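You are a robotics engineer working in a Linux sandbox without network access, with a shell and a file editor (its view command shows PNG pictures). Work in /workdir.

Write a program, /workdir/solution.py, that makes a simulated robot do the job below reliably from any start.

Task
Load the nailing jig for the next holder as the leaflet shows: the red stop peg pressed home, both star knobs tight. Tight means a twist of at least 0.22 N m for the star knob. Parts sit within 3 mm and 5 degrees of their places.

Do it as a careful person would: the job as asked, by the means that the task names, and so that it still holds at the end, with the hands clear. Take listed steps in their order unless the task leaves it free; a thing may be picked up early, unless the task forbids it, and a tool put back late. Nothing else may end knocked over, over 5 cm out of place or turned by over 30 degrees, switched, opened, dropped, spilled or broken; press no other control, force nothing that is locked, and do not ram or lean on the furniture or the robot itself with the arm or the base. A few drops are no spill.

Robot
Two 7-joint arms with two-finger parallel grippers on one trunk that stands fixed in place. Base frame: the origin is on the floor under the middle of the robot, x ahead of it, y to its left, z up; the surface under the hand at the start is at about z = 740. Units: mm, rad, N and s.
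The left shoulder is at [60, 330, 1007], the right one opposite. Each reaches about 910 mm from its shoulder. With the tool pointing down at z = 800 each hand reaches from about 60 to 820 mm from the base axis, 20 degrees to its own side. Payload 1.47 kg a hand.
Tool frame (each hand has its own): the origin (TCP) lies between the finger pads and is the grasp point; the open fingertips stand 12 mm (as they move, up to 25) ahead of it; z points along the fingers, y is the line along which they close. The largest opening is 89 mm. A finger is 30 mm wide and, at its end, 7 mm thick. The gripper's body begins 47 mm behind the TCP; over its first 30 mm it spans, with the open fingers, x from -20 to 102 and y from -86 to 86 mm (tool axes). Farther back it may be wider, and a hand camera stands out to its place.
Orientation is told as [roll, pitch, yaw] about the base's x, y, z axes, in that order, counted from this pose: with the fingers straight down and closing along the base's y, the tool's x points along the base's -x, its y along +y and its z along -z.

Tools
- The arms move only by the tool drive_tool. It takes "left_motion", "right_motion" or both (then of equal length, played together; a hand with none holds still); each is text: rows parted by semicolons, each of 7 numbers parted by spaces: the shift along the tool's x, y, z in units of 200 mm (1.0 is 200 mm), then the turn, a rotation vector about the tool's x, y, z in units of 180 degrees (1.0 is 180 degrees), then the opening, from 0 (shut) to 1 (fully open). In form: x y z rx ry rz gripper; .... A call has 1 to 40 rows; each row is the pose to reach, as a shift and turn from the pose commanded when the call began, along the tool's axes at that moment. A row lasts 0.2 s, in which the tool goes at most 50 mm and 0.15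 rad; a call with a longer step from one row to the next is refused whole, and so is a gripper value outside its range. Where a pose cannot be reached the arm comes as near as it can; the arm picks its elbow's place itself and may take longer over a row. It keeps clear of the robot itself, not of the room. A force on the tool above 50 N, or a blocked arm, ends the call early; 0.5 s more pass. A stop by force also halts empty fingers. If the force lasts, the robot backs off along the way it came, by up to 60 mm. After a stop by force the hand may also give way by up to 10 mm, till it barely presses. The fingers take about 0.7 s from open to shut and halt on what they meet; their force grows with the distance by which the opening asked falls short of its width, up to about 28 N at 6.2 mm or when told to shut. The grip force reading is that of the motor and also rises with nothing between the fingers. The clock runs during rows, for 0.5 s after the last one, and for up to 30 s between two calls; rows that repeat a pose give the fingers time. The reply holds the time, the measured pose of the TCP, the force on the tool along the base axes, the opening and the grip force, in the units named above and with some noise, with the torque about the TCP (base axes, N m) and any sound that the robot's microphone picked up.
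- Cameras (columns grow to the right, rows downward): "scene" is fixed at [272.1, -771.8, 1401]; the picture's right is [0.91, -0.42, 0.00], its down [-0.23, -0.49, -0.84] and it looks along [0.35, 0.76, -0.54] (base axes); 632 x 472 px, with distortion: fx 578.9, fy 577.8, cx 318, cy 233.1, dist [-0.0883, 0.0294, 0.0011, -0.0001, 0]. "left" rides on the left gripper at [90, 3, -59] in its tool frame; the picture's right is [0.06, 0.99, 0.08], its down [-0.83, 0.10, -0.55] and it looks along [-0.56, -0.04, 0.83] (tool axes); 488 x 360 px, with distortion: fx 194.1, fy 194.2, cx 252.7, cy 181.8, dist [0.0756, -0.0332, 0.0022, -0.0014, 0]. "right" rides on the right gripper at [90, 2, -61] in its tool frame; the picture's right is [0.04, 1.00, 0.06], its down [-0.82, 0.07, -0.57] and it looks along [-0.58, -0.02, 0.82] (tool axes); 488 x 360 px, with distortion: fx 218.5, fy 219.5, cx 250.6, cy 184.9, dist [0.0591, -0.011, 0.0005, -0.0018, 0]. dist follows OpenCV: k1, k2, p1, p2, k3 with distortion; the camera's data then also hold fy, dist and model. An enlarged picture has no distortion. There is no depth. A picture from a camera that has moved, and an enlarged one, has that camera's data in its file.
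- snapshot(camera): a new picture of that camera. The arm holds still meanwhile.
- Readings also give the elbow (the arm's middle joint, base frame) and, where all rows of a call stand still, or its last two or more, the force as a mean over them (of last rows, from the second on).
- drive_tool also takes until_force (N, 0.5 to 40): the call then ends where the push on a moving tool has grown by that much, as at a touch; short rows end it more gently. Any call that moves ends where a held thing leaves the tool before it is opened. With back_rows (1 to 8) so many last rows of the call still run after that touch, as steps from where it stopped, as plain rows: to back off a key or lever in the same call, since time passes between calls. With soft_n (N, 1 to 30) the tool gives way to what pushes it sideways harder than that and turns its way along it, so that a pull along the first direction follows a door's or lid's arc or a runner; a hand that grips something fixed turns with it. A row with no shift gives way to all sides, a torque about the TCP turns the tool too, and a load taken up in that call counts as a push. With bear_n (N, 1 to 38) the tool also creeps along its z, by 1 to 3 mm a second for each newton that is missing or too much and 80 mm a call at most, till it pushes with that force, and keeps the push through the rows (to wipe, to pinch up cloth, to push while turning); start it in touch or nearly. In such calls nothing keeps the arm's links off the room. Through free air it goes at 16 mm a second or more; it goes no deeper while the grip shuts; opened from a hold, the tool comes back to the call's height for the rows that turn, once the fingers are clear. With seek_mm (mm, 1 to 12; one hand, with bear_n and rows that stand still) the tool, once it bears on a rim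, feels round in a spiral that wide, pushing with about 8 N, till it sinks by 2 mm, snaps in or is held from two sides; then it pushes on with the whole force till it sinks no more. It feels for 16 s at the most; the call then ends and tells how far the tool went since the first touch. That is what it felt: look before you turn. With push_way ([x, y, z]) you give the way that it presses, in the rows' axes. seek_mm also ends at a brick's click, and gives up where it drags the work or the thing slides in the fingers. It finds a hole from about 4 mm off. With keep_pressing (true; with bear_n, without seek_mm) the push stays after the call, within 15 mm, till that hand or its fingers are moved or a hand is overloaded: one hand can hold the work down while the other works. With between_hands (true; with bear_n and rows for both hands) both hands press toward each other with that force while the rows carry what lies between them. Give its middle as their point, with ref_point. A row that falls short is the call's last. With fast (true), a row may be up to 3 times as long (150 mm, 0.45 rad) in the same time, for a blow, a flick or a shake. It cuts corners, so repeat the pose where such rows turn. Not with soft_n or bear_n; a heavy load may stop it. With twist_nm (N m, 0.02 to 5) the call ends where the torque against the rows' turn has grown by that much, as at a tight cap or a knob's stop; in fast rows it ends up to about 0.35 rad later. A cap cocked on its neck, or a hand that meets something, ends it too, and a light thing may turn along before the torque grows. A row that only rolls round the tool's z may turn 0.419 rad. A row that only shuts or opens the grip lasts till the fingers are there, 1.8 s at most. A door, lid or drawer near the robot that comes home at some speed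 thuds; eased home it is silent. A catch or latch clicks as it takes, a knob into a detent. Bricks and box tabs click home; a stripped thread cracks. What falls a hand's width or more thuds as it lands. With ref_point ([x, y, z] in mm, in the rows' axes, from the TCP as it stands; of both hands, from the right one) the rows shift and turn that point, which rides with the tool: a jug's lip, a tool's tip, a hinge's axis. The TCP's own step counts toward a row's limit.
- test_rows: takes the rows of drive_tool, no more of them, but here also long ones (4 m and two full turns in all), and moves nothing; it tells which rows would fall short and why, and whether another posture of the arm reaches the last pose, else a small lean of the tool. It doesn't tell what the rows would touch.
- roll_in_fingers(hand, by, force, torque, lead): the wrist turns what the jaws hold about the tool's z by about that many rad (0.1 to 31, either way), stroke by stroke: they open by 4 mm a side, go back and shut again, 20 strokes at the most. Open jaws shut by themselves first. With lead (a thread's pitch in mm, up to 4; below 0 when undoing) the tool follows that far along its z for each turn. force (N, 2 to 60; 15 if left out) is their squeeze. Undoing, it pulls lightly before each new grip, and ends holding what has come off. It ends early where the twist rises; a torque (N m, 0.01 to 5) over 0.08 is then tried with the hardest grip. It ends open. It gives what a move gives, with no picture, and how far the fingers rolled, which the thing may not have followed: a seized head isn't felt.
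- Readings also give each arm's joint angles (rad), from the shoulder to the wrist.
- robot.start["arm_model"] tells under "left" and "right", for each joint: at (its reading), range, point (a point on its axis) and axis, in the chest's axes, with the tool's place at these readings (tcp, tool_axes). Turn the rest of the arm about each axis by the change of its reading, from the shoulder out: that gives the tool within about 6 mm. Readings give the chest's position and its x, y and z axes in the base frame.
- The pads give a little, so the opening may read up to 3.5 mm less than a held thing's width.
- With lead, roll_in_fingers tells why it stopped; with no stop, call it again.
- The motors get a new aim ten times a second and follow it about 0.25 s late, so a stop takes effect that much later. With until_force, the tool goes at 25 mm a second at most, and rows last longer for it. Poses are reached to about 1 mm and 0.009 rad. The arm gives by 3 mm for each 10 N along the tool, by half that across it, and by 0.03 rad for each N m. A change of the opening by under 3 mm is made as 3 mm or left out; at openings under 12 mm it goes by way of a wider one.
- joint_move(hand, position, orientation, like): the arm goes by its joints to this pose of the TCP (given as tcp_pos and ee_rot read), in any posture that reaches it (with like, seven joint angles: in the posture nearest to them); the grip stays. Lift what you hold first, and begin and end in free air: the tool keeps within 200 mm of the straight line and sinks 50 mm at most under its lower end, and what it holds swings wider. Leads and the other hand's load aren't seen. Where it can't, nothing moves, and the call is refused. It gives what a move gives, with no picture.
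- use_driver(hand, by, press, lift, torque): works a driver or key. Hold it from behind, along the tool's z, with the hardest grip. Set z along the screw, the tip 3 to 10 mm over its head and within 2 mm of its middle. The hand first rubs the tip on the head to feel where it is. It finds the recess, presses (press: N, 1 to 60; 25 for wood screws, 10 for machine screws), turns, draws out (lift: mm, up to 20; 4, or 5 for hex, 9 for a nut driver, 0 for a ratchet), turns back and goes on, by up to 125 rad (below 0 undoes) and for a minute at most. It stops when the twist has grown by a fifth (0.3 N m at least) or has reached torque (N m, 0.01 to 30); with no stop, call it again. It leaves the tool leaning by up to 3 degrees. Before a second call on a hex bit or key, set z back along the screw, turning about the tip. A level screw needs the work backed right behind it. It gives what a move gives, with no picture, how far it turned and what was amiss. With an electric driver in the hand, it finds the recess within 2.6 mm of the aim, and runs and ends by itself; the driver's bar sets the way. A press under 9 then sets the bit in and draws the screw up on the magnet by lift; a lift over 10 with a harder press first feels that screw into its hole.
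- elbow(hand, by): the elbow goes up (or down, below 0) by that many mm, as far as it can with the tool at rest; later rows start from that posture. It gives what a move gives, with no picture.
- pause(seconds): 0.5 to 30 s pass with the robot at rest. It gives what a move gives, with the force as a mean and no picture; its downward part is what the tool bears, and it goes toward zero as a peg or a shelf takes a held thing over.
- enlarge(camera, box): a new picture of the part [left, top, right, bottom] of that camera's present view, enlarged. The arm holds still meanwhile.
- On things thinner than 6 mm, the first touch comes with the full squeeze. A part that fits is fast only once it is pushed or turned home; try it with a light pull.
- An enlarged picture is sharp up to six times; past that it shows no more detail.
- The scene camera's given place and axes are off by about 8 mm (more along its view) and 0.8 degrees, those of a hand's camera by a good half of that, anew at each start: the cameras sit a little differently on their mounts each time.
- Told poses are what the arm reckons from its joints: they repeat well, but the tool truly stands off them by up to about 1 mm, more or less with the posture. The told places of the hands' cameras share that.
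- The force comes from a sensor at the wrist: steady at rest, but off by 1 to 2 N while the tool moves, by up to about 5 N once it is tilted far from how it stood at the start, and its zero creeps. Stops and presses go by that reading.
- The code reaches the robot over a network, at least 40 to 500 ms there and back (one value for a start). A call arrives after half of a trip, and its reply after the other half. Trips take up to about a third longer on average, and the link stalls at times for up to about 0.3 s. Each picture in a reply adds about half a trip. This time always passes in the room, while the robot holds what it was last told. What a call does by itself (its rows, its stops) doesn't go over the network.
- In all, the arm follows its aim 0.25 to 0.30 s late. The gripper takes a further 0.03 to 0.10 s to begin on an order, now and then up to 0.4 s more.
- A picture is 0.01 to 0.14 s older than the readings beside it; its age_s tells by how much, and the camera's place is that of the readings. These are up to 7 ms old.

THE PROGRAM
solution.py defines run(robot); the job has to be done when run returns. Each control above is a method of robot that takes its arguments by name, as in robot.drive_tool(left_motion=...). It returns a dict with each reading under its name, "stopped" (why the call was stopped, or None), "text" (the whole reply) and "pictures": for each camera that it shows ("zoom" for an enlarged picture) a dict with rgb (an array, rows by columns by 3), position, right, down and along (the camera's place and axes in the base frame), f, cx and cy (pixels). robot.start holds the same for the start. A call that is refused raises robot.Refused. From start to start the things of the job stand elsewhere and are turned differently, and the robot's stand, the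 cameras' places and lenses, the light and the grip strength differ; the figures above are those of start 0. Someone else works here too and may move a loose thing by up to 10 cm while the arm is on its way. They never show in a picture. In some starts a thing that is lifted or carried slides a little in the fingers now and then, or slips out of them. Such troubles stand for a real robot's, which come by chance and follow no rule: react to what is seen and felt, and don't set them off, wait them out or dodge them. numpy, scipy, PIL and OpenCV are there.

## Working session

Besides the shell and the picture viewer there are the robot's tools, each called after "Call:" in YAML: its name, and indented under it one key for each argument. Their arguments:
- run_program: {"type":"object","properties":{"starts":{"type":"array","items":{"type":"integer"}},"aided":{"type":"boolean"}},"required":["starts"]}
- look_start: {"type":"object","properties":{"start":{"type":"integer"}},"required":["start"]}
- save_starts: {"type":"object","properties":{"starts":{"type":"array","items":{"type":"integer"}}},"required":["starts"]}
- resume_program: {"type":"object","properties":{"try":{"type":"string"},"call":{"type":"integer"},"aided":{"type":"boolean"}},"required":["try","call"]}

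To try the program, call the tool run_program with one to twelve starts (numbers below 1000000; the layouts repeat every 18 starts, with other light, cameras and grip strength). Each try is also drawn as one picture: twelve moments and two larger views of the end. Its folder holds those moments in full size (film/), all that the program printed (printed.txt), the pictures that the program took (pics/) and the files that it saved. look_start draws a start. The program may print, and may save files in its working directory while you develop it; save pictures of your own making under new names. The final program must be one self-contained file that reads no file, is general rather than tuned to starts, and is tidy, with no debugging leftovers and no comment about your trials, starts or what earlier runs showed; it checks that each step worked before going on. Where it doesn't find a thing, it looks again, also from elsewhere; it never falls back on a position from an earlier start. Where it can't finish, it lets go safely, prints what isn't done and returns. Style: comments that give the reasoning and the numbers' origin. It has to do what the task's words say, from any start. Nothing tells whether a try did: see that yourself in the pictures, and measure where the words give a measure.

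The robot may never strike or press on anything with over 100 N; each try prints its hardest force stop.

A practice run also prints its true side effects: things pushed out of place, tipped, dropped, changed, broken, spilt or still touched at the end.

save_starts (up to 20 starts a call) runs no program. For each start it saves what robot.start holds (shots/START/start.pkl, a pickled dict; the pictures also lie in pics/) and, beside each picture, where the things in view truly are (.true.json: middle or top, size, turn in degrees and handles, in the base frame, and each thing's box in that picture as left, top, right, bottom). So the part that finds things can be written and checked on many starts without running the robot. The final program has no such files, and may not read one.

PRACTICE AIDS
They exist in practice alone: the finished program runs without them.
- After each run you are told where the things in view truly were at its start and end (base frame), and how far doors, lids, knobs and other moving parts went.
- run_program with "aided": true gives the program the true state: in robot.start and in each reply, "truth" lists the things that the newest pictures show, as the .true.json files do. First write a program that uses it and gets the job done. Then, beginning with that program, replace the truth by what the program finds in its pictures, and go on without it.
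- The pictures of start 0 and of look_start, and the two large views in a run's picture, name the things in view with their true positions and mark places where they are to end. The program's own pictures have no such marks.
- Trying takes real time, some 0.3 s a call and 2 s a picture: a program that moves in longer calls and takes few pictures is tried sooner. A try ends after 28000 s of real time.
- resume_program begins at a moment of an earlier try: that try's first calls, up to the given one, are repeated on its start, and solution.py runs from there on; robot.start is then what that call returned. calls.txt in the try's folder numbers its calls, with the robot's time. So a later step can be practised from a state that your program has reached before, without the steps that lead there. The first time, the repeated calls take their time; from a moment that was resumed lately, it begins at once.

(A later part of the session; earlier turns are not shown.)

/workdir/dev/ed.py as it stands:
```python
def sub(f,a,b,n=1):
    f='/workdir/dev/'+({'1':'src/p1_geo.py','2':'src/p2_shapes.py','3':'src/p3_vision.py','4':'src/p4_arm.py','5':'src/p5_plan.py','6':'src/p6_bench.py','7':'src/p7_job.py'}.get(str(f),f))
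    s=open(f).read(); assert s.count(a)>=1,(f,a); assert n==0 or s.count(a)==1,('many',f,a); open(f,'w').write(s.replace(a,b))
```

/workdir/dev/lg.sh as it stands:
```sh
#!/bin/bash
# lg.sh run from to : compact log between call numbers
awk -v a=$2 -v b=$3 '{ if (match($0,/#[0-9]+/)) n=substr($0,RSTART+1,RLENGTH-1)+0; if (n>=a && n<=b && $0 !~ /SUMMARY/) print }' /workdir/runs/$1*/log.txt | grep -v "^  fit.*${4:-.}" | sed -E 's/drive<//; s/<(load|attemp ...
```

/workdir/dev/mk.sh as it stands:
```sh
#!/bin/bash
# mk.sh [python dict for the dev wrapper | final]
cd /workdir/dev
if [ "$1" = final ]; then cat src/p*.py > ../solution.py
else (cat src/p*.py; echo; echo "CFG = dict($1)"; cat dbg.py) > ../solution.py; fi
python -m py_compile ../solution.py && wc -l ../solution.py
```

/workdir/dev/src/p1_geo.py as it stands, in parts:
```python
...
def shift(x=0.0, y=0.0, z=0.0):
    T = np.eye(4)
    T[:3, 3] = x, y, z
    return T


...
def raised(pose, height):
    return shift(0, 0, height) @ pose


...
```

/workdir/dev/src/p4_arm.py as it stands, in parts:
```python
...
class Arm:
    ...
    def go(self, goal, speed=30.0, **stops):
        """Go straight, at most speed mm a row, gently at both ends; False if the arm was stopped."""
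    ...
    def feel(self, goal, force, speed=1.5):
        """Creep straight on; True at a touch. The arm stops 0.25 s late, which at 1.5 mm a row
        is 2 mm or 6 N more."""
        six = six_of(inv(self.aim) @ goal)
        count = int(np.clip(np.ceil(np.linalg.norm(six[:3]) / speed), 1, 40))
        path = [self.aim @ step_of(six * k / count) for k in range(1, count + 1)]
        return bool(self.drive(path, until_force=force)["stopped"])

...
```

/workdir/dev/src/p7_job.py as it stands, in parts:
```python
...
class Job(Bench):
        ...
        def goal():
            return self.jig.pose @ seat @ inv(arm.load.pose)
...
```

Call:
run_program:
  starts: [118,119,120,121,122,123,124,125,126,127,128,129]

```text
start 118: the program ran to its end; ended at 1151 s after 403 calls; force stops 0; side effects: none; picture: runs/048_start118/film.png
truly, at the start (base frame, mm): side slat middle [610.0, 314.0, 772.0], turned -70.0 degrees; side slat middle [569.0, 299.0, 772.0], turned -70.0 degrees; tapered core middle [570.0, -253.0, 770.0], turned -66.0 degrees; face slat middle [650.0, 327.0, 789.0], turned -70.0 degrees; nail guide middle [756.0, -203.0, 756.0], turned -91.0 degrees; stop peg middle [486.0, 87.0, 797.0], turned 111.0 degrees; star knob middle [483.0, -18.0, 750.0], turned -104.0 degrees; star knob middle [548.0, -28.0, 750.0], turned -52.0 degrees; peg block middle [486.0, 87.0, 753.0], turned -60.0 degrees
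truly, at the end (base frame, mm): side slat middle [617.0, 31.0, 798.0], turned -83.0 degrees; side slat middle [689.0, 34.0, 798.0], turned -93.0 degrees; tapered core middle [653.0, 32.0, 787.0], turned -88.0 degrees; face slat middle [653.0, 33.0, 833.0], turned -88.0 degrees; nail guide middle [652.0, 33.0, 850.0], turned -88.0 degrees; stop peg middle [594.0, 30.0, 793.0], turned 106.0 degrees; star knob middle [651.0, 101.0, 851.0], turned -17.0 degrees; star knob middle [656.0, -37.0, 851.0], turned 46.0 degrees; peg block middle [486.0, 87.0, 753.0], turned -60.0 degrees; slat stand middle [608.0, 312.0, 754.0], turned -70.0 degrees
steps 14 calls 403 cpu 181 | #403 The jig is loaded.

start 119: the program ran to its end; ended at 1079 s after 399 calls; force stops 0; side effects: none; picture: runs/048_start119/film.png
truly, at the start (base frame, mm): side slat middle [596.0, 242.0, 767.0], turned 62.0 degrees; side slat middle [522.0, 283.0, 767.0], turned -118.0 degrees; tapered core middle [529.0, -230.0, 764.0], turned -102.0 degrees; face slat middle [559.0, 263.0, 783.0], turned 62.0 degrees; nail guide middle [707.0, -275.0, 750.0], turned -79.0 degrees; stop peg middle [460.0, 16.0, 790.0], turned 80.0 degrees; star knob middle [481.0, -39.0, 745.0], turned -71.0 degrees; star knob middle [449.0, -111.0, 745.0], turned -84.0 degrees; peg block middle [460.0, 16.0, 747.0], turned -84.0 degrees; slat stand middle [559.0, 263.0, 748.0], turned -118.0 degrees
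truly, at the end (base frame, mm): side slat middle [624.0, -12.0, 792.0], turned -87.0 degrees; side slat middle [695.0, -14.0, 792.0], turned -96.0 degrees; tapered core middle [660.0, -13.0, 781.0], turned -91.0 degrees; face slat middle [660.0, -13.0, 826.0], turned -91.0 degrees; nail guide middle [659.0, -13.0, 843.0], turned -91.0 degrees; stop peg middle [601.0, -12.0, 787.0], turned 77.0 degrees; star knob middle [661.0, 53.0, 843.0], turned 54.0 degrees; star knob middle [658.0, -81.0, 843.0], turned -4.0 degrees; slat stand middle [559.0, 262.0, 748.0], turned -120.0 degrees; peg block middle [460.0, 16.0, 747.0], turned -84.0 degrees
steps 14 calls 399 cpu 191 | #399 The jig is loaded.

start 120: the program ran to its end; ended at 1090 s after 430 calls; force stops 0; side effects: none; picture: runs/048_start120/film.png
truly, at the start (base frame, mm): side slat middle [609.0, 243.0, 765.0], turned -81.0 degrees; side slat middle [651.0, 249.0, 765.0], turned -81.0 degrees; tapered core middle [550.0, -304.0, 762.0], turned -54.0 degrees; face slat middle [566.0, 235.0, 782.0], turned -81.0 degrees; nail guide middle [708.0, -322.0, 748.0], turned -97.0 degrees; stop peg middle [477.0, 54.0, 789.0], turned -121.0 degrees; star knob middle [577.0, -185.0, 743.0], turned -121.0 degrees; star knob middle [480.0, -125.0, 743.0], turned -86.0 degrees; peg block middle [477.0, 54.0, 745.0], turned -89.0 degrees; slat stand middle [609.0, 242.0, 746.0], turned -81.0 degrees
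truly, at the end (base frame, mm): side slat middle [615.0, -38.0, 791.0], turned -89.0 degrees; side slat middle [688.0, -42.0, 791.0], turned -99.0 degrees; tapered core middle [651.0, -41.0, 780.0], turned -94.0 degrees; face slat middle [652.0, -40.0, 826.0], turned -94.0 degrees; nail guide middle [651.0, -40.0, 843.0], turned -94.0 degrees; stop peg middle [592.0, -37.0, 786.0], turned -126.0 degrees; star knob middle [646.0, -109.0, 844.0], turned -141.0 degrees; star knob middle [656.0, 28.0, 844.0], turned -142.0 degrees; slat stand middle [602.0, 241.0, 746.0], turned -81.0 degrees; peg block middle [477.0, 54.0, 745.0], turned -89.0 degrees
steps 14 calls 430 cpu 186 | #98 SLIP at [651. 247. 836.] | #98 Could not seat the far side slat: it has slipped out of the fingers. | #430 The jig is loaded.

start 121: the program ran to its end; ended at 995 s after 435 calls; force stops 0; side effects: none; picture: runs/048_start121/film.png
truly, at the start (base frame, mm): side slat middle [644.0, 223.0, 777.0], turned -68.0 degrees; side slat middle [688.0, 240.0, 777.0], turned 112.0 degrees; tapered core middle [469.0, -276.0, 774.0], turned -111.0 degrees; face slat middle [602.0, 206.0, 795.0], turned 112.0 degrees; nail guide middle [671.0, -345.0, 759.0], turned -98.0 degrees; stop peg middle [508.0, 59.0, 803.0], turned -37.0 degrees; star knob middle [502.0, -56.0, 753.0], turned -105.0 degrees; star knob middle [467.0, -168.0, 753.0], turned -108.0 degrees; peg block middle [508.0, 59.0, 756.0], turned -96.0 degrees; slat stand middle [645.0, 223.0, 757.0], turned -68.0 degrees
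truly, at the end (base frame, mm): side slat middle [702.0, -73.0, 805.0], turned -101.0 degrees; side slat middle [625.0, -64.0, 805.0], turned -91.0 degrees; tapered core middle [663.0, -68.0, 793.0], turned -96.0 degrees; face slat middle [663.0, -70.0, 842.0], turned -97.0 degrees; nail guide middle [662.0, -69.0, 861.0], turned -97.0 degrees; stop peg middle [599.0, -62.0, 799.0], turned -43.0 degrees; star knob middle [671.0, 5.0, 861.0], turned -54.0 degrees; star knob middle [655.0, -142.0, 861.0], turned -53.0 degrees; slat stand middle [645.0, 223.0, 757.0], turned -67.0 degrees; peg block middle [508.0, 59.0, 756.0], turned -96.0 degrees
steps 14 calls 435 cpu 245 | #196 Could not seat the face slat: it has slid too far for the grip that the other hand meant to take. | #435 The jig is loaded.

start 122: the program ran to its end; ended at 1012 s after 404 calls; force stops 1, the hardest at 50 N; side effects: none; picture: runs/048_start122/film.png
truly, at the start (base frame, mm): side slat middle [657.0, 327.0, 779.0], turned 92.0 degrees; side slat middle [570.0, 326.0, 779.0], turned -88.0 degrees; tapered core middle [597.0, -176.0, 777.0], turned -82.0 degrees; face slat middle [613.0, 327.0, 796.0], turned 92.0 degrees; nail guide middle [760.0, -233.0, 762.0], turned -116.0 degrees; stop peg middle [532.0, 145.0, 804.0], turned -40.0 degrees; star knob middle [517.0, -16.0, 757.0], turned -78.0 degrees; star knob middle [484.0, -111.0, 757.0], turned -98.0 degrees; peg block middle [532.0, 145.0, 760.0], turned -43.0 degrees; slat stand middle [613.0, 327.0, 761.0], turned -88.0 degrees
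truly, at the end (base frame, mm): side slat middle [710.0, 57.0, 805.0], turned -91.0 degrees; side slat middle [639.0, 52.0, 805.0], turned -81.0 degrees; tapered core middle [675.0, 54.0, 794.0], turned -86.0 degrees; face slat middle [675.0, 54.0, 841.0], turned -86.0 degrees; nail guide middle [674.0, 54.0, 858.0], turned -86.0 degrees; stop peg middle [615.0, 49.0, 800.0], turned 24.0 degrees; star knob middle [669.0, 122.0, 858.0], turned -134.0 degrees; star knob middle [679.0, -15.0, 858.0], turned 159.0 degrees; peg block middle [532.0, 145.0, 760.0], turned -43.0 degrees; slat stand middle [610.0, 327.0, 761.0], turned -89.0 degrees
steps 14 calls 404 cpu 185 | #404 The jig is loaded.

start 123: the program ran to its end; ended at 1038 s after 431 calls; force stops 0; side effects: none; picture: runs/048_start123/film.png
truly, at the start (base frame, mm): side slat middle [682.0, 247.0, 778.0], turned -111.0 degrees; side slat middle [604.0, 278.0, 778.0], turned -111.0 degrees; tapered core middle [526.0, -291.0, 776.0], turned -93.0 degrees; face slat middle [642.0, 261.0, 795.0], turned -111.0 degrees; nail guide middle [703.0, -281.0, 762.0], turned -59.0 degrees; stop peg middle [482.0, 89.0, 802.0], turned 84.0 degrees; star knob middle [500.0, -30.0, 757.0], turned -133.0 degrees; star knob middle [483.0, -99.0, 757.0], turned -98.0 degrees; peg block middle [482.0, 89.0, 759.0], turned -103.0 degrees
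truly, at the end (base frame, mm): side slat middle [707.0, -32.0, 804.0], turned -97.0 degrees; side slat middle [637.0, -29.0, 804.0], turned -88.0 degrees; tapered core middle [672.0, -32.0, 793.0], turned -93.0 degrees; face slat middle [672.0, -31.0, 838.0], turned -93.0 degrees; nail guide middle [671.0, -31.0, 855.0], turned -93.0 degrees; stop peg middle [614.0, -29.0, 799.0], turned 82.0 degrees; star knob middle [675.0, 35.0, 855.0], turned -165.0 degrees; star knob middle [669.0, -99.0, 855.0], turned -167.0 degrees; peg block middle [482.0, 89.0, 759.0], turned -103.0 degrees; slat stand middle [643.0, 262.0, 760.0], turned -111.0 degrees
steps 14 calls 431 cpu 264 | #358 Could not seat the right knob: it is no longer where it was. | #431 The jig is loaded.

start 124: the program ran to its end; ended at 1065 s after 420 calls; force stops 0; side effects: none; picture: runs/048_start124/film.png
truly, at the start (base frame, mm): side slat middle [701.0, 253.0, 771.0], turned -118.0 degrees; side slat middle [663.0, 273.0, 771.0], turned -118.0 degrees; tapered core middle [577.0, -196.0, 769.0], turned -90.0 degrees; face slat middle [738.0, 232.0, 788.0], turned -118.0 degrees; nail guide middle [743.0, -204.0, 755.0], turned -88.0 degrees; stop peg middle [552.0, 140.0, 795.0], turned 79.0 degrees; star knob middle [533.0, 3.0, 750.0], turned -93.0 degrees; star knob middle [507.0, -108.0, 750.0], turned -124.0 degrees; peg block middle [552.0, 140.0, 752.0], turned -49.0 degrees; slat stand middle [700.0, 252.0, 753.0], turned -118.0 degrees
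truly, at the end (base frame, mm): side slat middle [651.0, 6.0, 797.0], turned -85.0 degrees; side slat middle [722.0, 8.0, 797.0], turned -94.0 degrees; tapered core middle [686.0, 7.0, 786.0], turned -89.0 degrees; face slat middle [687.0, 7.0, 832.0], turned -89.0 degrees; nail guide middle [686.0, 7.0, 848.0], turned -89.0 degrees; stop peg middle [628.0, 6.0, 792.0], turned 139.0 degrees; star knob middle [686.0, 74.0, 849.0], turned -129.0 degrees; star knob middle [687.0, -61.0, 849.0], turned -78.0 degrees; peg block middle [552.0, 140.0, 752.0], turned -49.0 degrees; slat stand middle [700.0, 252.0, 753.0], turned -118.0 degrees
steps 14 calls 420 cpu 199 | #305 Could not seat the left knob: it is no longer where it was. | #420 The jig is loaded.

start 125: the program ran to its end; ended at 1037 s after 451 calls; force stops 1, the hardest at 50 N; side effects: none; picture: runs/048_start125/film.png
truly, at the start (base frame, mm): side slat middle [748.0, 257.0, 771.0], turned 75.0 degrees; side slat middle [704.0, 268.0, 771.0], turned 75.0 degrees; tapered core middle [563.0, -223.0, 769.0], turned -87.0 degrees; face slat middle [661.0, 279.0, 789.0], turned -105.0 degrees; nail guide middle [730.0, -235.0, 754.0], turned -67.0 degrees; stop peg middle [531.0, 65.0, 797.0], turned -44.0 degrees; star knob middle [507.0, 8.0, 748.0], turned -118.0 degrees; star knob middle [492.0, -73.0, 748.0], turned -142.0 degrees; peg block middle [531.0, 65.0, 751.0], turned -96.0 degrees
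truly, at the end (base frame, mm): side slat middle [710.0, 3.0, 798.0], turned -94.0 degrees; side slat middle [635.0, 3.0, 798.0], turned -85.0 degrees; tapered core middle [672.0, 3.0, 787.0], turned -90.0 degrees; face slat middle [673.0, 3.0, 835.0], turned -90.0 degrees; nail guide middle [671.0, 3.0, 853.0], turned -90.0 degrees; stop peg middle [610.0, 2.0, 793.0], turned 12.0 degrees; star knob middle [672.0, 75.0, 853.0], turned 65.0 degrees; star knob middle [672.0, -69.0, 853.0], turned -8.0 degrees; peg block middle [531.0, 65.0, 751.0], turned -96.0 degrees; slat stand middle [704.0, 269.0, 752.0], turned -105.0 degrees
steps 14 calls 451 cpu 201 | #207 Could not seat the face slat: it has slid too far to be seated in the way that was meant. | #213 Could not seat the face slat: as it was held it could not be seated. | #451 The jig is loaded.

start 126: the program ran to its end; ended at 972 s after 404 calls; force stops 0; side effects: none; picture: runs/048_start126/film.png
truly, at the start (base frame, mm): side slat middle [616.0, 279.0, 772.0], turned -78.0 degrees; side slat middle [572.0, 270.0, 772.0], turned -78.0 degrees; tapered core middle [560.0, -251.0, 769.0], turned -83.0 degrees; face slat middle [661.0, 287.0, 790.0], turned -78.0 degrees; nail guide middle [689.0, -293.0, 754.0], turned -99.0 degrees; stop peg middle [476.0, 114.0, 797.0], turned 86.0 degrees; star knob middle [465.0, 6.0, 748.0], turned -91.0 degrees; star knob middle [467.0, -121.0, 748.0], turned -114.0 degrees; peg block middle [476.0, 114.0, 751.0], turned -60.0 degrees; slat stand middle [616.0, 278.0, 752.0], turned -78.0 degrees
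truly, at the end (base frame, mm): side slat middle [614.0, -4.0, 799.0], turned -87.0 degrees; side slat middle [691.0, -5.0, 799.0], turned -96.0 degrees; tapered core middle [652.0, -5.0, 787.0], turned -92.0 degrees; face slat middle [653.0, -4.0, 836.0], turned -91.0 degrees; nail guide middle [651.0, -4.0, 854.0], turned -92.0 degrees; stop peg middle [590.0, -3.0, 793.0], turned 83.0 degrees; star knob middle [654.0, 68.0, 855.0], turned -21.0 degrees; star knob middle [650.0, -78.0, 855.0], turned -38.0 degrees; peg block middle [475.0, 114.0, 751.0], turned -60.0 degrees; slat stand middle [616.0, 278.0, 752.0], turned -78.0 degrees
steps 14 calls 404 cpu 180 | #404 The jig is loaded.

start 127: the program ran to its end; ended at 1038 s after 403 calls; force stops 0; side effects: none; picture: runs/048_start127/film.png
truly, at the start (base frame, mm): side slat middle [597.0, 304.0, 772.0], turned -70.0 degrees; side slat middle [638.0, 318.0, 772.0], turned 110.0 degrees; tapered core middle [535.0, -209.0, 769.0], turned -56.0 degrees; face slat middle [556.0, 289.0, 789.0], turned 110.0 degrees; nail guide middle [708.0, -209.0, 755.0], turned -99.0 degrees; stop peg middle [509.0, 168.0, 796.0], turned -156.0 degrees; star knob middle [491.0, -23.0, 750.0], turned -94.0 degrees; star knob middle [506.0, -111.0, 750.0], turned -90.0 degrees; peg block middle [509.0, 168.0, 752.0], turned -61.0 degrees
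truly, at the end (base frame, mm): side slat middle [635.0, 30.0, 798.0], turned -84.0 degrees; side slat middle [708.0, 31.0, 798.0], turned -94.0 degrees; tapered core middle [672.0, 30.0, 787.0], turned -89.0 degrees; face slat middle [672.0, 30.0, 833.0], turned -89.0 degrees; nail guide middle [672.0, 30.0, 850.0], turned -88.0 degrees; stop peg middle [611.0, 28.0, 793.0], turned -100.0 degrees; star knob middle [670.0, 99.0, 851.0], turned -65.0 degrees; star knob middle [673.0, -40.0, 851.0], turned -67.0 degrees; peg block middle [509.0, 168.0, 752.0], turned -61.0 degrees; slat stand middle [596.0, 303.0, 753.0], turned -70.0 degrees
steps 14 calls 403 cpu 180 | #403 The jig is loaded.

start 128: the program ran to its end; ended at 983 s after 398 calls; force stops 0; side effects: none; picture: runs/048_start128/film.png
truly, at the start (base frame, mm): side slat middle [583.0, 296.0, 774.0], turned -87.0 degrees; side slat middle [539.0, 294.0, 774.0], turned -87.0 degrees; tapered core middle [518.0, -234.0, 771.0], turned -81.0 degrees; face slat middle [628.0, 297.0, 791.0], turned -87.0 degrees; nail guide middle [727.0, -285.0, 756.0], turned -84.0 degrees; stop peg middle [482.0, 123.0, 799.0], turned -17.0 degrees; star knob middle [482.0, -19.0, 751.0], turned -91.0 degrees; star knob middle [604.0, -230.0, 751.0], turned -105.0 degrees; peg block middle [482.0, 123.0, 753.0], turned -126.0 degrees; slat stand middle [583.0, 295.0, 754.0], turned -87.0 degrees
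truly, at the end (base frame, mm): side slat middle [620.0, 10.0, 801.0], turned -85.0 degrees; side slat middle [694.0, 11.0, 801.0], turned -94.0 degrees; tapered core middle [657.0, 10.0, 789.0], turned -90.0 degrees; face slat middle [657.0, 11.0, 837.0], turned -89.0 degrees; nail guide middle [656.0, 11.0, 854.0], turned -89.0 degrees; stop peg middle [596.0, 10.0, 795.0], turned 43.0 degrees; star knob middle [656.0, 81.0, 855.0], turned 83.0 degrees; star knob middle [658.0, -61.0, 855.0], turned 79.0 degrees; peg block middle [481.0, 123.0, 753.0], turned -126.0 degrees; slat stand middle [583.0, 295.0, 754.0], turned -87.0 degrees
steps 14 calls 398 cpu 247 | #398 The jig is loaded.

start 129: the program ran to its end; ended at 1005 s after 402 calls; force stops 0; side effects: none; picture: runs/048_start129/film.png
truly, at the start (base frame, mm): side slat middle [676.0, 308.0, 765.0], turned 84.0 degrees; side slat middle [590.0, 319.0, 765.0], turned -96.0 degrees; tapered core middle [480.0, -187.0, 763.0], turned -73.0 degrees; face slat middle [633.0, 314.0, 783.0], turned 84.0 degrees; nail guide middle [719.0, -225.0, 749.0], turned -78.0 degrees; stop peg middle [533.0, 88.0, 790.0], turned -179.0 degrees; star knob middle [440.0, -23.0, 743.0], turned -46.0 degrees; star knob middle [597.0, -178.0, 743.0], turned -61.0 degrees; peg block middle [533.0, 88.0, 746.0], turned -55.0 degrees; slat stand middle [633.0, 314.0, 747.0], turned -96.0 degrees
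truly, at the end (base frame, mm): side slat middle [693.0, 27.0, 792.0], turned -94.0 degrees; side slat middle [621.0, 26.0, 792.0], turned -84.0 degrees; tapered core middle [657.0, 25.0, 780.0], turned -89.0 degrees; face slat middle [657.0, 26.0, 827.0], turned -89.0 degrees; nail guide middle [656.0, 26.0, 844.0], turned -89.0 degrees; stop peg middle [597.0, 24.0, 786.0], turned -179.0 degrees; star knob middle [655.0, 95.0, 844.0], turned -62.0 degrees; star knob middle [658.0, -44.0, 844.0], turned -60.0 degrees; peg block middle [533.0, 88.0, 746.0], turned -55.0 degrees; slat stand middle [631.0, 314.0, 747.0], turned -97.0 degrees
steps 14 calls 402 cpu 255 | #402 The jig is loaded.
```

```bash
cd /workdir/runs && for d in 048_start122 048_start125; do grep -B2 -m1 "passed its" $d/log.txt | cut -c1-330; done; cd /workdir/dev && ./mk.sh final && grep -n -i "open(\|pickle\|truth\|debug\|trial\|import os\|earlier\|start [0-9]" ../solution.py; head -30 ../solution.py; tail -32 ../solution.py
```

```text
   #286 t478 r drive<go<lower<load [675.5  49.2 895.7] yaw -86.1 tilt 10.0 F [-0.3  0.4 -2.2] M [-0.07 -0.03 -0.03] op 17.1 gf 27.2 {'until_force': 6} 
   #287 t482 r drive<feel<lower<load [675.1  49.1 878.8] yaw -86.1 tilt 10.1 F [0.  0.8 1.3] M [ 0.12 -0.14 -0.02] op 17.1 gf 27.1 {'until_force': 6} 
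   #288 t483 r drive<open_to<release<load [673.2  48.5 876.7] yaw -86.1 tilt 10.0 F [-0.3  0.9  0.4] M [-0.14 -0.04 -0.03] op 40.9 gf 0.1  stops so far: 1, the hardest at 50 N | stopped in row 2 (right hand): the force on the tool passed its limit at 50 N (the readings are from after the stop); the commanded pose is now the meas
   #300 t506 l drive<press<attempt<_dattempt [610.9   2.8 869.9] yaw -74.8 tilt 0.2 F [-1.2  1.  12.3] M [0.14 0.03 0.02] op 0.0 gf 22.3  
   #301 t507 l drive<press<attempt<_dattempt [611.1   2.3 869.2] yaw -74.7 tilt 0.4 F [-1.4  2.  15.2] M [0.19 0.04 0.02] op 0.0 gf 21.9  
   #302 t508 l drive<press<attempt<_dattempt [610.1   2.2 865.5] yaw -74.7 tilt 0.1 F [-0.9  0.   1. ] M [ 0.   -0.07  0.02] op 0.0 gf 21.0  heard: snap | stops so far: 1, the hardest at 50 N | stopped in row 2 (left hand): the force on the tool passed its limit at 50 N (the readings are from after the stop); the commanded pose 
2147 ../solution.py
"""Load the nailing jig as the leaflet shows.

The leaflet's order: the tapered core, a side slat along each of its flanks, the face slat on top,
the red stop peg pressed home, the nail guide over the two studs, and a star knob tight on each.

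Every thing has a model of its edges, which is fitted to enlarged pictures from the hand cameras.
The jig is screwed down, so it also serves to calibrate them. For each part a grip is planned that
can both take it and seat it, if need be by way of the other hand. Over the jig the part is
measured again in the fingers, then lowered by touch, and last looked at in its seat. A step that
does not work out raises Trouble; the job then finds out how things lie and goes on from there.

Lengths are in mm, angles in degrees and forces in N, unless told otherwise.
"""
from collections import namedtuple
from functools import lru_cache, partial
from itertools import chain, islice, product, takewhile
from operator import itemgetter

import cv2
import numpy as np
from scipy.spatial import cKDTree
from scipy.spatial.transform import Rotation

# --------------------------------------------------------------------------
# Poses, as 4 x 4 matrices
# --------------------------------------------------------------------------
EX, EY, EZ = np.eye(3)
FIRST = itemgetter(0)                      # options are tuples that begin with their cost or score


                self.put_down(arm)

    def attempt(self, name, action):
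        """True if the action worked; else tell why not."""
        try:
            action()
            return True
        except (Trouble, self.left.robot.Refused, ValueError) as trouble:     # the last: a fit broke down
            print("Could not %s: %s." % (name, trouble))
            return False

    def run(self):
        """A step gets twelve tries in a row, and the fourteen steps about four each on the whole.
        A part that fails twice as it is held is put down and taken anew."""
        for _ in range(55):
            step = next(self.steps(), None)
            if step is None or self.failures == 12:
                break
            self.failures = 0 if self.attempt(*step) else self.failures + 1
            if self.failures:
                self.attempt("get clear", partial(self.recover, self.failures % 2 == 0))
        for arm in self.arms:
            if arm.load:
                self.attempt("let go", partial(self.put_down, arm))
        for arm in self.arms:
            self.attempt("take the %s hand away" % arm.side, partial(self.park, arm))
        undone = [name for name, _ in self.steps()]
        print("Not done: %s." % "; ".join(undone) if undone else "The jig is loaded.")


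def run(robot):
    Job(robot).run()
```

```bash
cd /workdir/dev && W=220 ./lg.sh 048_start122 258 296; echo; W=220 ./lg.sh 030_start57 255 280
```

```text
 #258 t443 l open_to<press [613.7 48.4 910.3] yaw -71.1 tilt 0.1 F [0.2 0.1 -0.3] op 59.8 
 see #262 examine peg 0.63 at [614.6 49.3 765.8] yaw 64.0 moved [0.49 -0.03 -5.09] [-0.66 -0.55 0.18] 
 GAUGE #262 examine peg l 0.65 jig [-0.03 -0.17 -0.75] [-0.14 0.06 0.02] body [614.7 49.1 765.5]
 EXAMINE #262 stop peg (array([-0.13, 0.54, -0.3]), '0.2')
== step 7 seat the nail guide call #262 cpu 108
 WAY straight ('right', 'cost 0.7', 'w 17.1 op 41.1', 'tips', array([0. , 0. , 9.2]), 'tilt 10 yaw -116') cpu 0.3
 #263 t448 l swing<travel<park<pick [449.3 250.5 1069.9] yaw -45.1 tilt 28.0 F [-0.2 0.3 0.5] op 59.8 
 #264 t452 r swing<travel<pick<fetch [755.3 -242.1 897.7] yaw -116.0 tilt 10.0 F [-0.9 0.5 0.] op 88.9 
 #265 t454 r open_to<pick<fetch [755.8 -241.6 897.1] yaw -116.0 tilt 10.0 F [-0.6 0.4 0.] op 40.9 
 see #267 sight guide 0.80 at [760.5 -233.3 749.4] yaw -116.0 moved [0.8 0.75 -0.26] [0.11 -0.11 -0.01] 
 #268 t458 r go<take<pick [755.5 -242.3 817.5] yaw -116.0 tilt 10.0 F [-0.3 0.3 0.3] op 40.9 uf5 
 see #270 sight guide 0.76 at [760.4 -233.4 749.2] yaw -116.0 moved [0.08 -0.04 -0.18] [-0.05 0.05 -0.02] 
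 #271 t459 r go<take<pick [756. -242.4 813.] yaw -116.0 tilt 10.0 F [-0.6 0.6 0.2] op 40.9 uf5 
 #272 t462 r feel<take<pick [758.6 -236.7 783.3] yaw -116.0 tilt 10.0 F [-0.6 0.6 0.1] op 40.9 uf5 
 #273 t464 r open_to<take<pick [758.7 -236.7 783.6] yaw -116.0 tilt 10.1 F [-0.6 0.7 0.6] op 17.1 
 #274 t466 r go<pick<fetch [757.9 -237.5 823.1] yaw -116.0 tilt 10.0 F [-0.6 0.4 -2.3] op 17.1 uf35 
 WAY placing ('right', 'cost 0.7', 'w 17.1 op 41.1', 'tips', array([0. , 0. , 9.2]), 'tilt 10 yaw -86') cpu 0.1
 #275 t468 r go<travel<visit [758.5 -236.9 917.4] yaw -116.0 tilt 10.0 F [-0.5 0.6 -2.1] op 17.1 
 #276 t469 r swing<travel<visit<lower [673. 50.8 916.8] yaw -85.8 tilt 9.9 F [-0.1 1.3 -3.7] op 17.1 
 see #280 measure guide 0.55 at [672.5 55. 882.7] yaw -85.7 moved [-0.61 0.11 0.26] [-0.22 0.09 -0.08] 
 GAUGE #280 measure guide r 0.78 jig [-0.07 1.34 -1.61] [-0.01 -0.16 0.08] body [672.5 55. 882.6]
 #281 t474 r go<lower [675.3 49.5 895.5] yaw -86.0 tilt 9.7 F [-0.5 0.6 -2.] op 17.1 uf6 
 see #285 measure guide 0.71 at [675. 53.6 861.1] yaw -86.0 moved [-0.04 -0.08 -0.15] [0.35 -0.18 0.04] 
 GAUGE #285 measure guide r 0.77 jig [-0.25 0.92 0.28] [-0.04 0.11 0.06] body [675.1 53.6 861.2]
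 #286 t478 r go<lower [675.5 49.2 895.7] yaw -86.1 tilt 10.0 F [-0.3 0.4 -2.2] op 17.1 uf6 
 #287 t482 r feel<lower [675.1 49.1 878.8] yaw -86.1 tilt 10.1 F [0. 0.8 1.3] op 17.1 uf6 
 #288 t483 r open_to<release [673.2 48.5 876.7] yaw -86.1 tilt 10.0 F [-0.3 0.9 0.4] op 40.9 stops so far: 1, the hardest at 50 N | r2 the force on the tool passed its limit at 50 N (the readings are from after the stop)
 #289 t485 r go<release [674. 42.1 916.3] yaw -86.1 tilt 10.1 F [-0.4 0.6 -0.1] op 40.9 stops so far: 1, the hardest at 50 N
 see #293 examine guide 0.73 at [674.6 53.5 844.4] yaw -86.0 moved [-0.28 0.29 0.36] [0.12 -0.19 0.03] 
 GAUGE #293 examine guide r 0.73 jig [-0.02 0.64 -0.18] [-0.01 0.11 0.06] body [674.6 53.5 844.4]
 EXAMINE #293 nail guide (array([-0.4 , 0.11, 0.19]), '0.1')
== step 8 seat the left knob call #293 cpu 117
 WAY straight ('left', 'cost 0.0', 'w 33.7 op 57.7', 'tips', array([0., 0., 4.]), 'tilt 0 yaw -107') cpu 0.3
 WAY straight ('left', 'cost 0.0', 'w 33.7 op 57.7', 'tips', array([0., 0., 4.]), 'tilt 0 yaw -68') cpu 0.2
 #294 t493 r swing<travel<park<pick [450. -250.2 1070.1] yaw 45.4 tilt 28.1 F [-0.8 0.7 -0.2] op 40.9 stops so far: 1, the hardest at 50 N
 #295 t496 l swing<travel<pick<fetch [517.1 -14.6 904.5] yaw -107.4 tilt 0.0 F [0.1 0. 0.1] op 59.8 stops so far: 1, the hardest at 50 N
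 #296 t498 l open_to<pick<fetch [517.5 -15.8 904.3] yaw -107.4 tilt 0.0 F [-0.1 0. 0.3] op 57.0 stops so far: 1, the hardest at 50 N

 see #255 sight guide 0.78 at [718.3 -226.6 733.3] yaw -77.7 moved [0.88 -1.99 0.08] [-0.38 0.1 -0.1] 
 #256 t419 r go<take<pick [718.8 -226.4 802.7] yaw -77.8 tilt 0.4 F [-0.8 0.2 0.] op 41.3 uf5 
 see #258 sight guide 0.79 at [718.8 -227.3 733.4] yaw -77.8 moved [0.72 0.29 0.11] [-0.08 0.01 -0.04] 
 #259 t421 r go<take<pick [718.7 -227.5 797.5] yaw -77.8 tilt 0.6 F [-0.7 0.1 0.] op 41.3 uf5 
 #260 t424 r feel<take<pick [718.9 -228. 767.1] yaw -77.8 tilt 0.6 F [-0.4 0.1 0.] op 41.3 uf5 
 #261 t426 r open_to<take<pick [719.1 -228. 767.6] yaw -77.9 tilt 0.5 F [-1.1 0. 0.3] op 17.3 
 #262 t428 r go<pick<fetch [719. -227.3 807.6] yaw -77.8 tilt 0.5 F [-0.9 0.2 -2.2] op 17.3 uf35 
 WAY placing ('right', 'cost 0.7', 'w 17.2 op 41.2', 'tips', array([0. , 0. , 9.2]), 'tilt 0 yaw -89') cpu 0.1
 #263 t430 r go<travel<visit [718.7 -227.5 903.6] yaw -77.7 tilt 0.6 F [-0.8 0.4 -2.3] op 17.3 
 #264 t432 r swing<travel<visit<lower [657.7 26. 903.] yaw -88.6 tilt 0.3 F [-0.4 0.6 -3.] op 17.3 
 see #268 measure guide 0.76 at [657.2 26.1 868.9] yaw -88.3 moved [0.56 -0.45 0.13] [0.54 -0.07 0.26] 
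 #269 t436 r go<lower [656.8 24.5 881.5] yaw -89.1 tilt 0.7 F [-0.8 0.4 -2.1] op 17.3 uf6 
 see #273 measure guide 0.52 at [655.6 24.9 846.6] yaw -88.7 moved [-0.09 -0.51 -0.84] [-0.42 -0.13 0.01] 
 #274 t439 r go<lower [657.8 24.1 881.4] yaw -89.1 tilt 0.7 F [-0.6 0.3 -2.3] op 17.3 uf6 
 #275 t443 r feel<lower [656.7 24.2 863.1] yaw -89.1 tilt 0.5 F [-0.3 -0.6 2.8] op 17.3 uf6 
 #276 t444 r open_to<release [656.2 23.7 860.9] yaw -89.1 tilt 0.4 F [-1. 0.1 1.1] op 29.2 stops so far: 1, the hardest at 50 N | r1 the force on the tool passed its limit at 50 N (the readings are from after the stop); 
 #277 t446 r go<release [656. 23.2 900.1] yaw -89.1 tilt 0.5 F [-1. 0.2 -0.3] op 40.8 stops so far: 1, the hardest at 50 N
```

```bash
cd /workdir/runs && for d in 04[78]*; do awk '/== step 7/{f=1} /== step 8/{f=0} f' $d/log.txt | grep "feel<lower\|open_to<release\|WAY straight" | tail -3 | sed -E 's/ +/ /g; s/ M \[[^]]*\]//; s/drive<//; s/<load//; s/ gf.*(TOUCH)/ \1/; s/ gf.*//; s/WAY straight//; s/cpu.*//' | tr '\n' ' ' | cut -c1-330; echo; done
```

```text
  ('right', 'cost 1.2', 'w 16.9 op 40.9', 'tips', array([ 0. , 0. , 11.6]), 'tilt 10 yaw -88')   #291 t500 r feel<lower [686.5 1.9 886. ] yaw -89.5 tilt 10.5 F [-0.4 -0.3 3. ] op 16.8  #292 t501 r open_to<release [686.3 1.9 886. ] yaw -89.7 tilt 10.5 F [ 0.1 0.3 -0.4] op 40.2 

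  ('right', 'cost 0.7', 'w 17.9 op 41.9', 'tips', array([0. , 0. , 9.5]), 'tilt 0 yaw -67')   #290 t476 r feel<lower [670.9 2.8 872. ] yaw -89.9 tilt 0.2 F [ 0.3 -0.2 -1.5] op 18.0 TOUCH  #291 t477 r open_to<release [670.9 2.9 872. ] yaw -89.9 tilt 0.2 F [ 0.2 -0.2 -0.2] op 41.6 

  ('right', 'cost 0.7', 'w 18.0 op 42.0', 'tips', array([0. , 0. , 9.5]), 'tilt 0 yaw -99')   #284 t497 r feel<lower [651.7 -3.5 875.1] yaw -91.5 tilt 0.2 F [ 0.5 -1.2 3.2] op 18.0  #285 t499 r open_to<release [651.4 -3.5 875.1] yaw -91.6 tilt 0.2 F [ 0.1 -0.1 0.3] op 41.6 

  ('right', 'cost 0.7', 'w 17.2 op 41.2', 'tips', array([0. , 0. , 9.2]), 'tilt 10 yaw -100')   #289 t505 r feel<lower [671.1 25.4 871.5] yaw -88.8 tilt 10.2 F [ 0.5 -0.3 -1.3] op 17.2 TOUCH  #290 t506 r open_to<release [671.2 25.4 871.5] yaw -88.8 tilt 10.2 F [ 0.6 -0.1 0.3] op 40.7 

  ('right', 'cost 0.7', 'w 17.6 op 41.6', 'tips', array([0. , 0. , 9.4]), 'tilt 0 yaw -85')   #286 t549 r feel<lower [656. 10.6 874.6] yaw -89.5 tilt 0.1 F [1.5 0.4 1.2] op 17.6  #287 t551 r open_to<release [656.2 10.4 874.6] yaw -89.6 tilt 0.2 F [-0.2 -0.8 -0.3] op 41.2 

  ('right', 'cost 0.8', 'w 17.2 op 41.2', 'tips', array([0. , 0. , 9.2]), 'tilt 0 yaw -78')   #387 t686 r feel<lower [655.4 26.3 863.3] yaw -89.1 tilt 0.2 F [ 0.7 -1. 3.3] op 17.3  #388 t688 r open_to<release [654.9 26.4 863.2] yaw -88.9 tilt 0.2 F [ 0.5 -0.1 0.3] op 40.8 

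  ('right', 'cost 0.7', 'w 17.8 op 41.8', 'tips', array([0. , 0. , 9.4]), 'tilt 0 yaw -115')   #300 t532 r feel<lower [676. -67.8 872.1] yaw -96.6 tilt 0.5 F [ 0.1 0. -1.6] op 18.1 TOUCH  #301 t533 r open_to<release [676.1 -67.8 872.1] yaw -96.5 tilt 0.5 F [ 0.1 0.1 -0.2] op 41.4 

  ('right', 'cost 0.7', 'w 17.2 op 41.2', 'tips', array([0. , 0. , 9.2]), 'tilt 0 yaw -79')   #280 t448 r feel<lower [662.8 -22. 871.2] yaw -93.0 tilt 0.1 F [2. 1.1 0.8] op 17.2  #281 t450 r open_to<release [662.8 -22.2 871.2] yaw -93.0 tilt 0.1 F [-0.6 0.5 -0.4] op 40.8 

  ('right', 'cost 1.2', 'w 16.9 op 40.9', 'tips', array([ 0. , 0. , 11.6]), 'tilt 10 yaw -70')   #285 t450 r feel<lower [672.8 35.2 863.5] yaw -88.1 tilt 9.9 F [ 0.1 -0.4 3.3] op 17.3  #286 t452 r open_to<release [672.7 35.1 863.5] yaw -88.0 tilt 9.9 F [-0.5 0.3 0.2] op 40.3 

  ('right', 'cost 0.7', 'w 16.6 op 40.6', 'tips', array([0., 0., 9.]), 'tilt 0 yaw -105')   #285 t474 r feel<lower [676.9 -15. 873.2] yaw -91.2 tilt 0.4 F [0.2 1.1 2.8] op 16.7  #286 t475 r open_to<release [676.1 -14.8 870. ] yaw -91.8 tilt 0.4 F [0. 0.3 0.1] op 40.3 

  ('right', 'cost 0.7', 'w 16.9 op 40.9', 'tips', array([0. , 0. , 9.1]), 'tilt 0 yaw -73')   #301 t539 r feel<lower [652. 6. 875.7] yaw -90.2 tilt 0.3 F [-0.6 -0.8 -1.8] op 16.9 TOUCH  #302 t540 r open_to<release [652. 6. 875.7] yaw -90.2 tilt 0.4 F [-0.6 -0.5 -0.6] op 40.3 

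  ('right', 'cost 0.7', 'w 18.3 op 42.3', 'tips', array([0. , 0. , 9.6]), 'tilt 0 yaw -90')   #280 t444 r feel<lower [646.2 -59.2 880. ] yaw -96.2 tilt 0.1 F [-0.2 -0.4 3.1] op 18.4  #281 t445 r open_to<release [646. -59.3 880. ] yaw -96.2 tilt 0.3 F [ 0.2 0. -0.2] op 42.0 

  ('right', 'cost 0.7', 'w 17.0 op 41.0', 'tips', array([0. , 0. , 9.2]), 'tilt 0 yaw -91')   #289 t560 r feel<lower [652.4 32.5 871.2] yaw -88.0 tilt 0.4 F [ 0.3 -0.1 -1.9] op 17.2 TOUCH  #290 t562 r open_to<release [652.3 31.7 871. ] yaw -88.0 tilt 0.5 F [ 0.2 -0.1 -0.4] op 40.7 

  ('right', 'cost 0.7', 'w 16.7 op 40.7', 'tips', array([0. , 0. , 9.1]), 'tilt 0 yaw -79')   #282 t543 r feel<lower [659.5 -14.7 864.1] yaw -91.5 tilt 0.3 F [0.8 0.4 3.5] op 16.8  #283 t545 r open_to<release [659.2 -14.5 864.1] yaw -91.5 tilt 0.3 F [ 0.2 0.4 -0.2] op 40.4 

  ('right', 'cost 0.7', 'w 17.1 op 41.1', 'tips', array([0. , 0. , 9.2]), 'tilt 0 yaw -97')   #318 t554 r feel<lower [650.7 -42.8 871.1] yaw -94.3 tilt 1.6 F [ 0.5 -0.2 -1.6] op 17.2 TOUCH  #319 t555 r open_to<release [650.8 -42.8 871.1] yaw -94.3 tilt 1.6 F [ 0.5 -0.1 -0.1] op 40.7 

  ('right', 'cost 0.7', 'w 18.4 op 42.4', 'tips', array([0. , 0. , 9.6]), 'tilt 0 yaw -98')   #320 t510 r feel<lower [662.3 -69.7 879.9] yaw -96.5 tilt 0.1 F [ 0. 0.1 -2.2] op 18.4 TOUCH  #321 t511 r open_to<release [662.4 -69.7 879.8] yaw -96.5 tilt 0.0 F [ 0. 0.2 -0.5] op 42.0 

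  ('right', 'cost 0.7', 'w 17.1 op 41.1', 'tips', array([0. , 0. , 9.2]), 'tilt 10 yaw -116')   #287 t482 r feel<lower [675.1 49.1 878.8] yaw -86.1 tilt 10.1 F [0. 0.8 1.3] op 17.1  #288 t483 r open_to<release [673.2 48.5 876.7] yaw -86.1 tilt 10.0 F [-0.3 0.9 0.4] op 40.9 

  ('right', 'cost 0.7', 'w 16.6 op 40.6', 'tips', array([0., 0., 9.]), 'tilt 0 yaw -60')   #304 t503 r feel<lower [671.1 -30.6 875.2] yaw -92.6 tilt 0.3 F [0.6 0.4 3.1] op 16.7  #305 t505 r open_to<release [670.8 -30.7 875.2] yaw -92.6 tilt 0.3 F [ 0.5 0. -0.2] op 40.5 

  ('right', 'cost 1.2', 'w 16.8 op 40.8', 'tips', array([ 0. , 0. , 11.6]), 'tilt 10 yaw -88')   #293 t541 r feel<lower [686.4 1.8 871.1] yaw -89.6 tilt 9.9 F [0.2 0. 2.3] op 16.7  #294 t543 r open_to<release [686.3 1.9 871.2] yaw -89.6 tilt 9.9 F [ 0.1 0. -0.2] op 40.5 

  ('right', 'cost 0.7', 'w 17.8 op 41.8', 'tips', array([0. , 0. , 9.4]), 'tilt 0 yaw -67')   #334 t554 r feel<lower [671.5 2.7 873.2] yaw -89.9 tilt 0.5 F [0.4 0. 3.3] op 18.0  #335 t556 r open_to<release [671.5 2.7 873.3] yaw -89.9 tilt 0.5 F [ 0. 0.7 -0.2] op 41.5 

  ('right', 'cost 0.7', 'w 17.9 op 41.9', 'tips', array([0. , 0. , 9.5]), 'tilt 0 yaw -99')   #285 t491 r feel<lower [651.1 -4.4 875. ] yaw -91.6 tilt 0.0 F [ 1.4 0.6 -2.1] op 17.9 TOUCH  #286 t493 r open_to<release [651.1 -4.4 875. ] yaw -91.6 tilt 0.1 F [-0.4 0. -0.1] op 41.6 

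  ('right', 'cost 0.7', 'w 17.2 op 41.2', 'tips', array([0. , 0. , 9.2]), 'tilt 10 yaw -99')   #287 t548 r feel<lower [670.6 25.9 870.2] yaw -88.9 tilt 10.1 F [ 2.5 -0.8 0.5] op 17.2  #288 t549 r open_to<release [669.6 26.8 868.9] yaw -88.9 tilt 10.5 F [-0.6 0.1 2. ] op 40.7 

  ('right', 'cost 0.7', 'w 17.6 op 41.6', 'tips', array([0. , 0. , 9.4]), 'tilt 0 yaw -84')   #284 t472 r feel<lower [656.3 10.5 874.7] yaw -89.6 tilt 0.1 F [-0.4 -0.6 3. ] op 17.5  #285 t474 r open_to<release [656.1 10.6 874.7] yaw -89.5 tilt 0.2 F [-0.2 -0.2 0.6] op 41.3 

  ('right', 'cost 0.7', 'w 17.2 op 41.2', 'tips', array([0. , 0. , 9.2]), 'tilt 0 yaw -78')   #285 t503 r feel<lower [655.7 25.6 863.9] yaw -88.8 tilt 0.3 F [ 0.3 -0.6 2.6] op 17.2  #286 t505 r open_to<release [655.5 25.5 863.9] yaw -88.8 tilt 0.2 F [0.3 0.1 0. ] op 40.8 
```

```bash
cd /workdir/dev && python - <<'E'
from ed import sub
sub(7,"""            arm.feel(shift(x, y, -3) @ slant @ goal(), part.force)
""","""            if not arm.feel(shift(x, y, -3) @ slant @ goal(), part.force):
                arm.go(raised(arm.aim, 2), 5)          # or the hand would spring down as the fingers open
""")
E
./mk.sh ""
```

```text
2306 ../solution.py
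```

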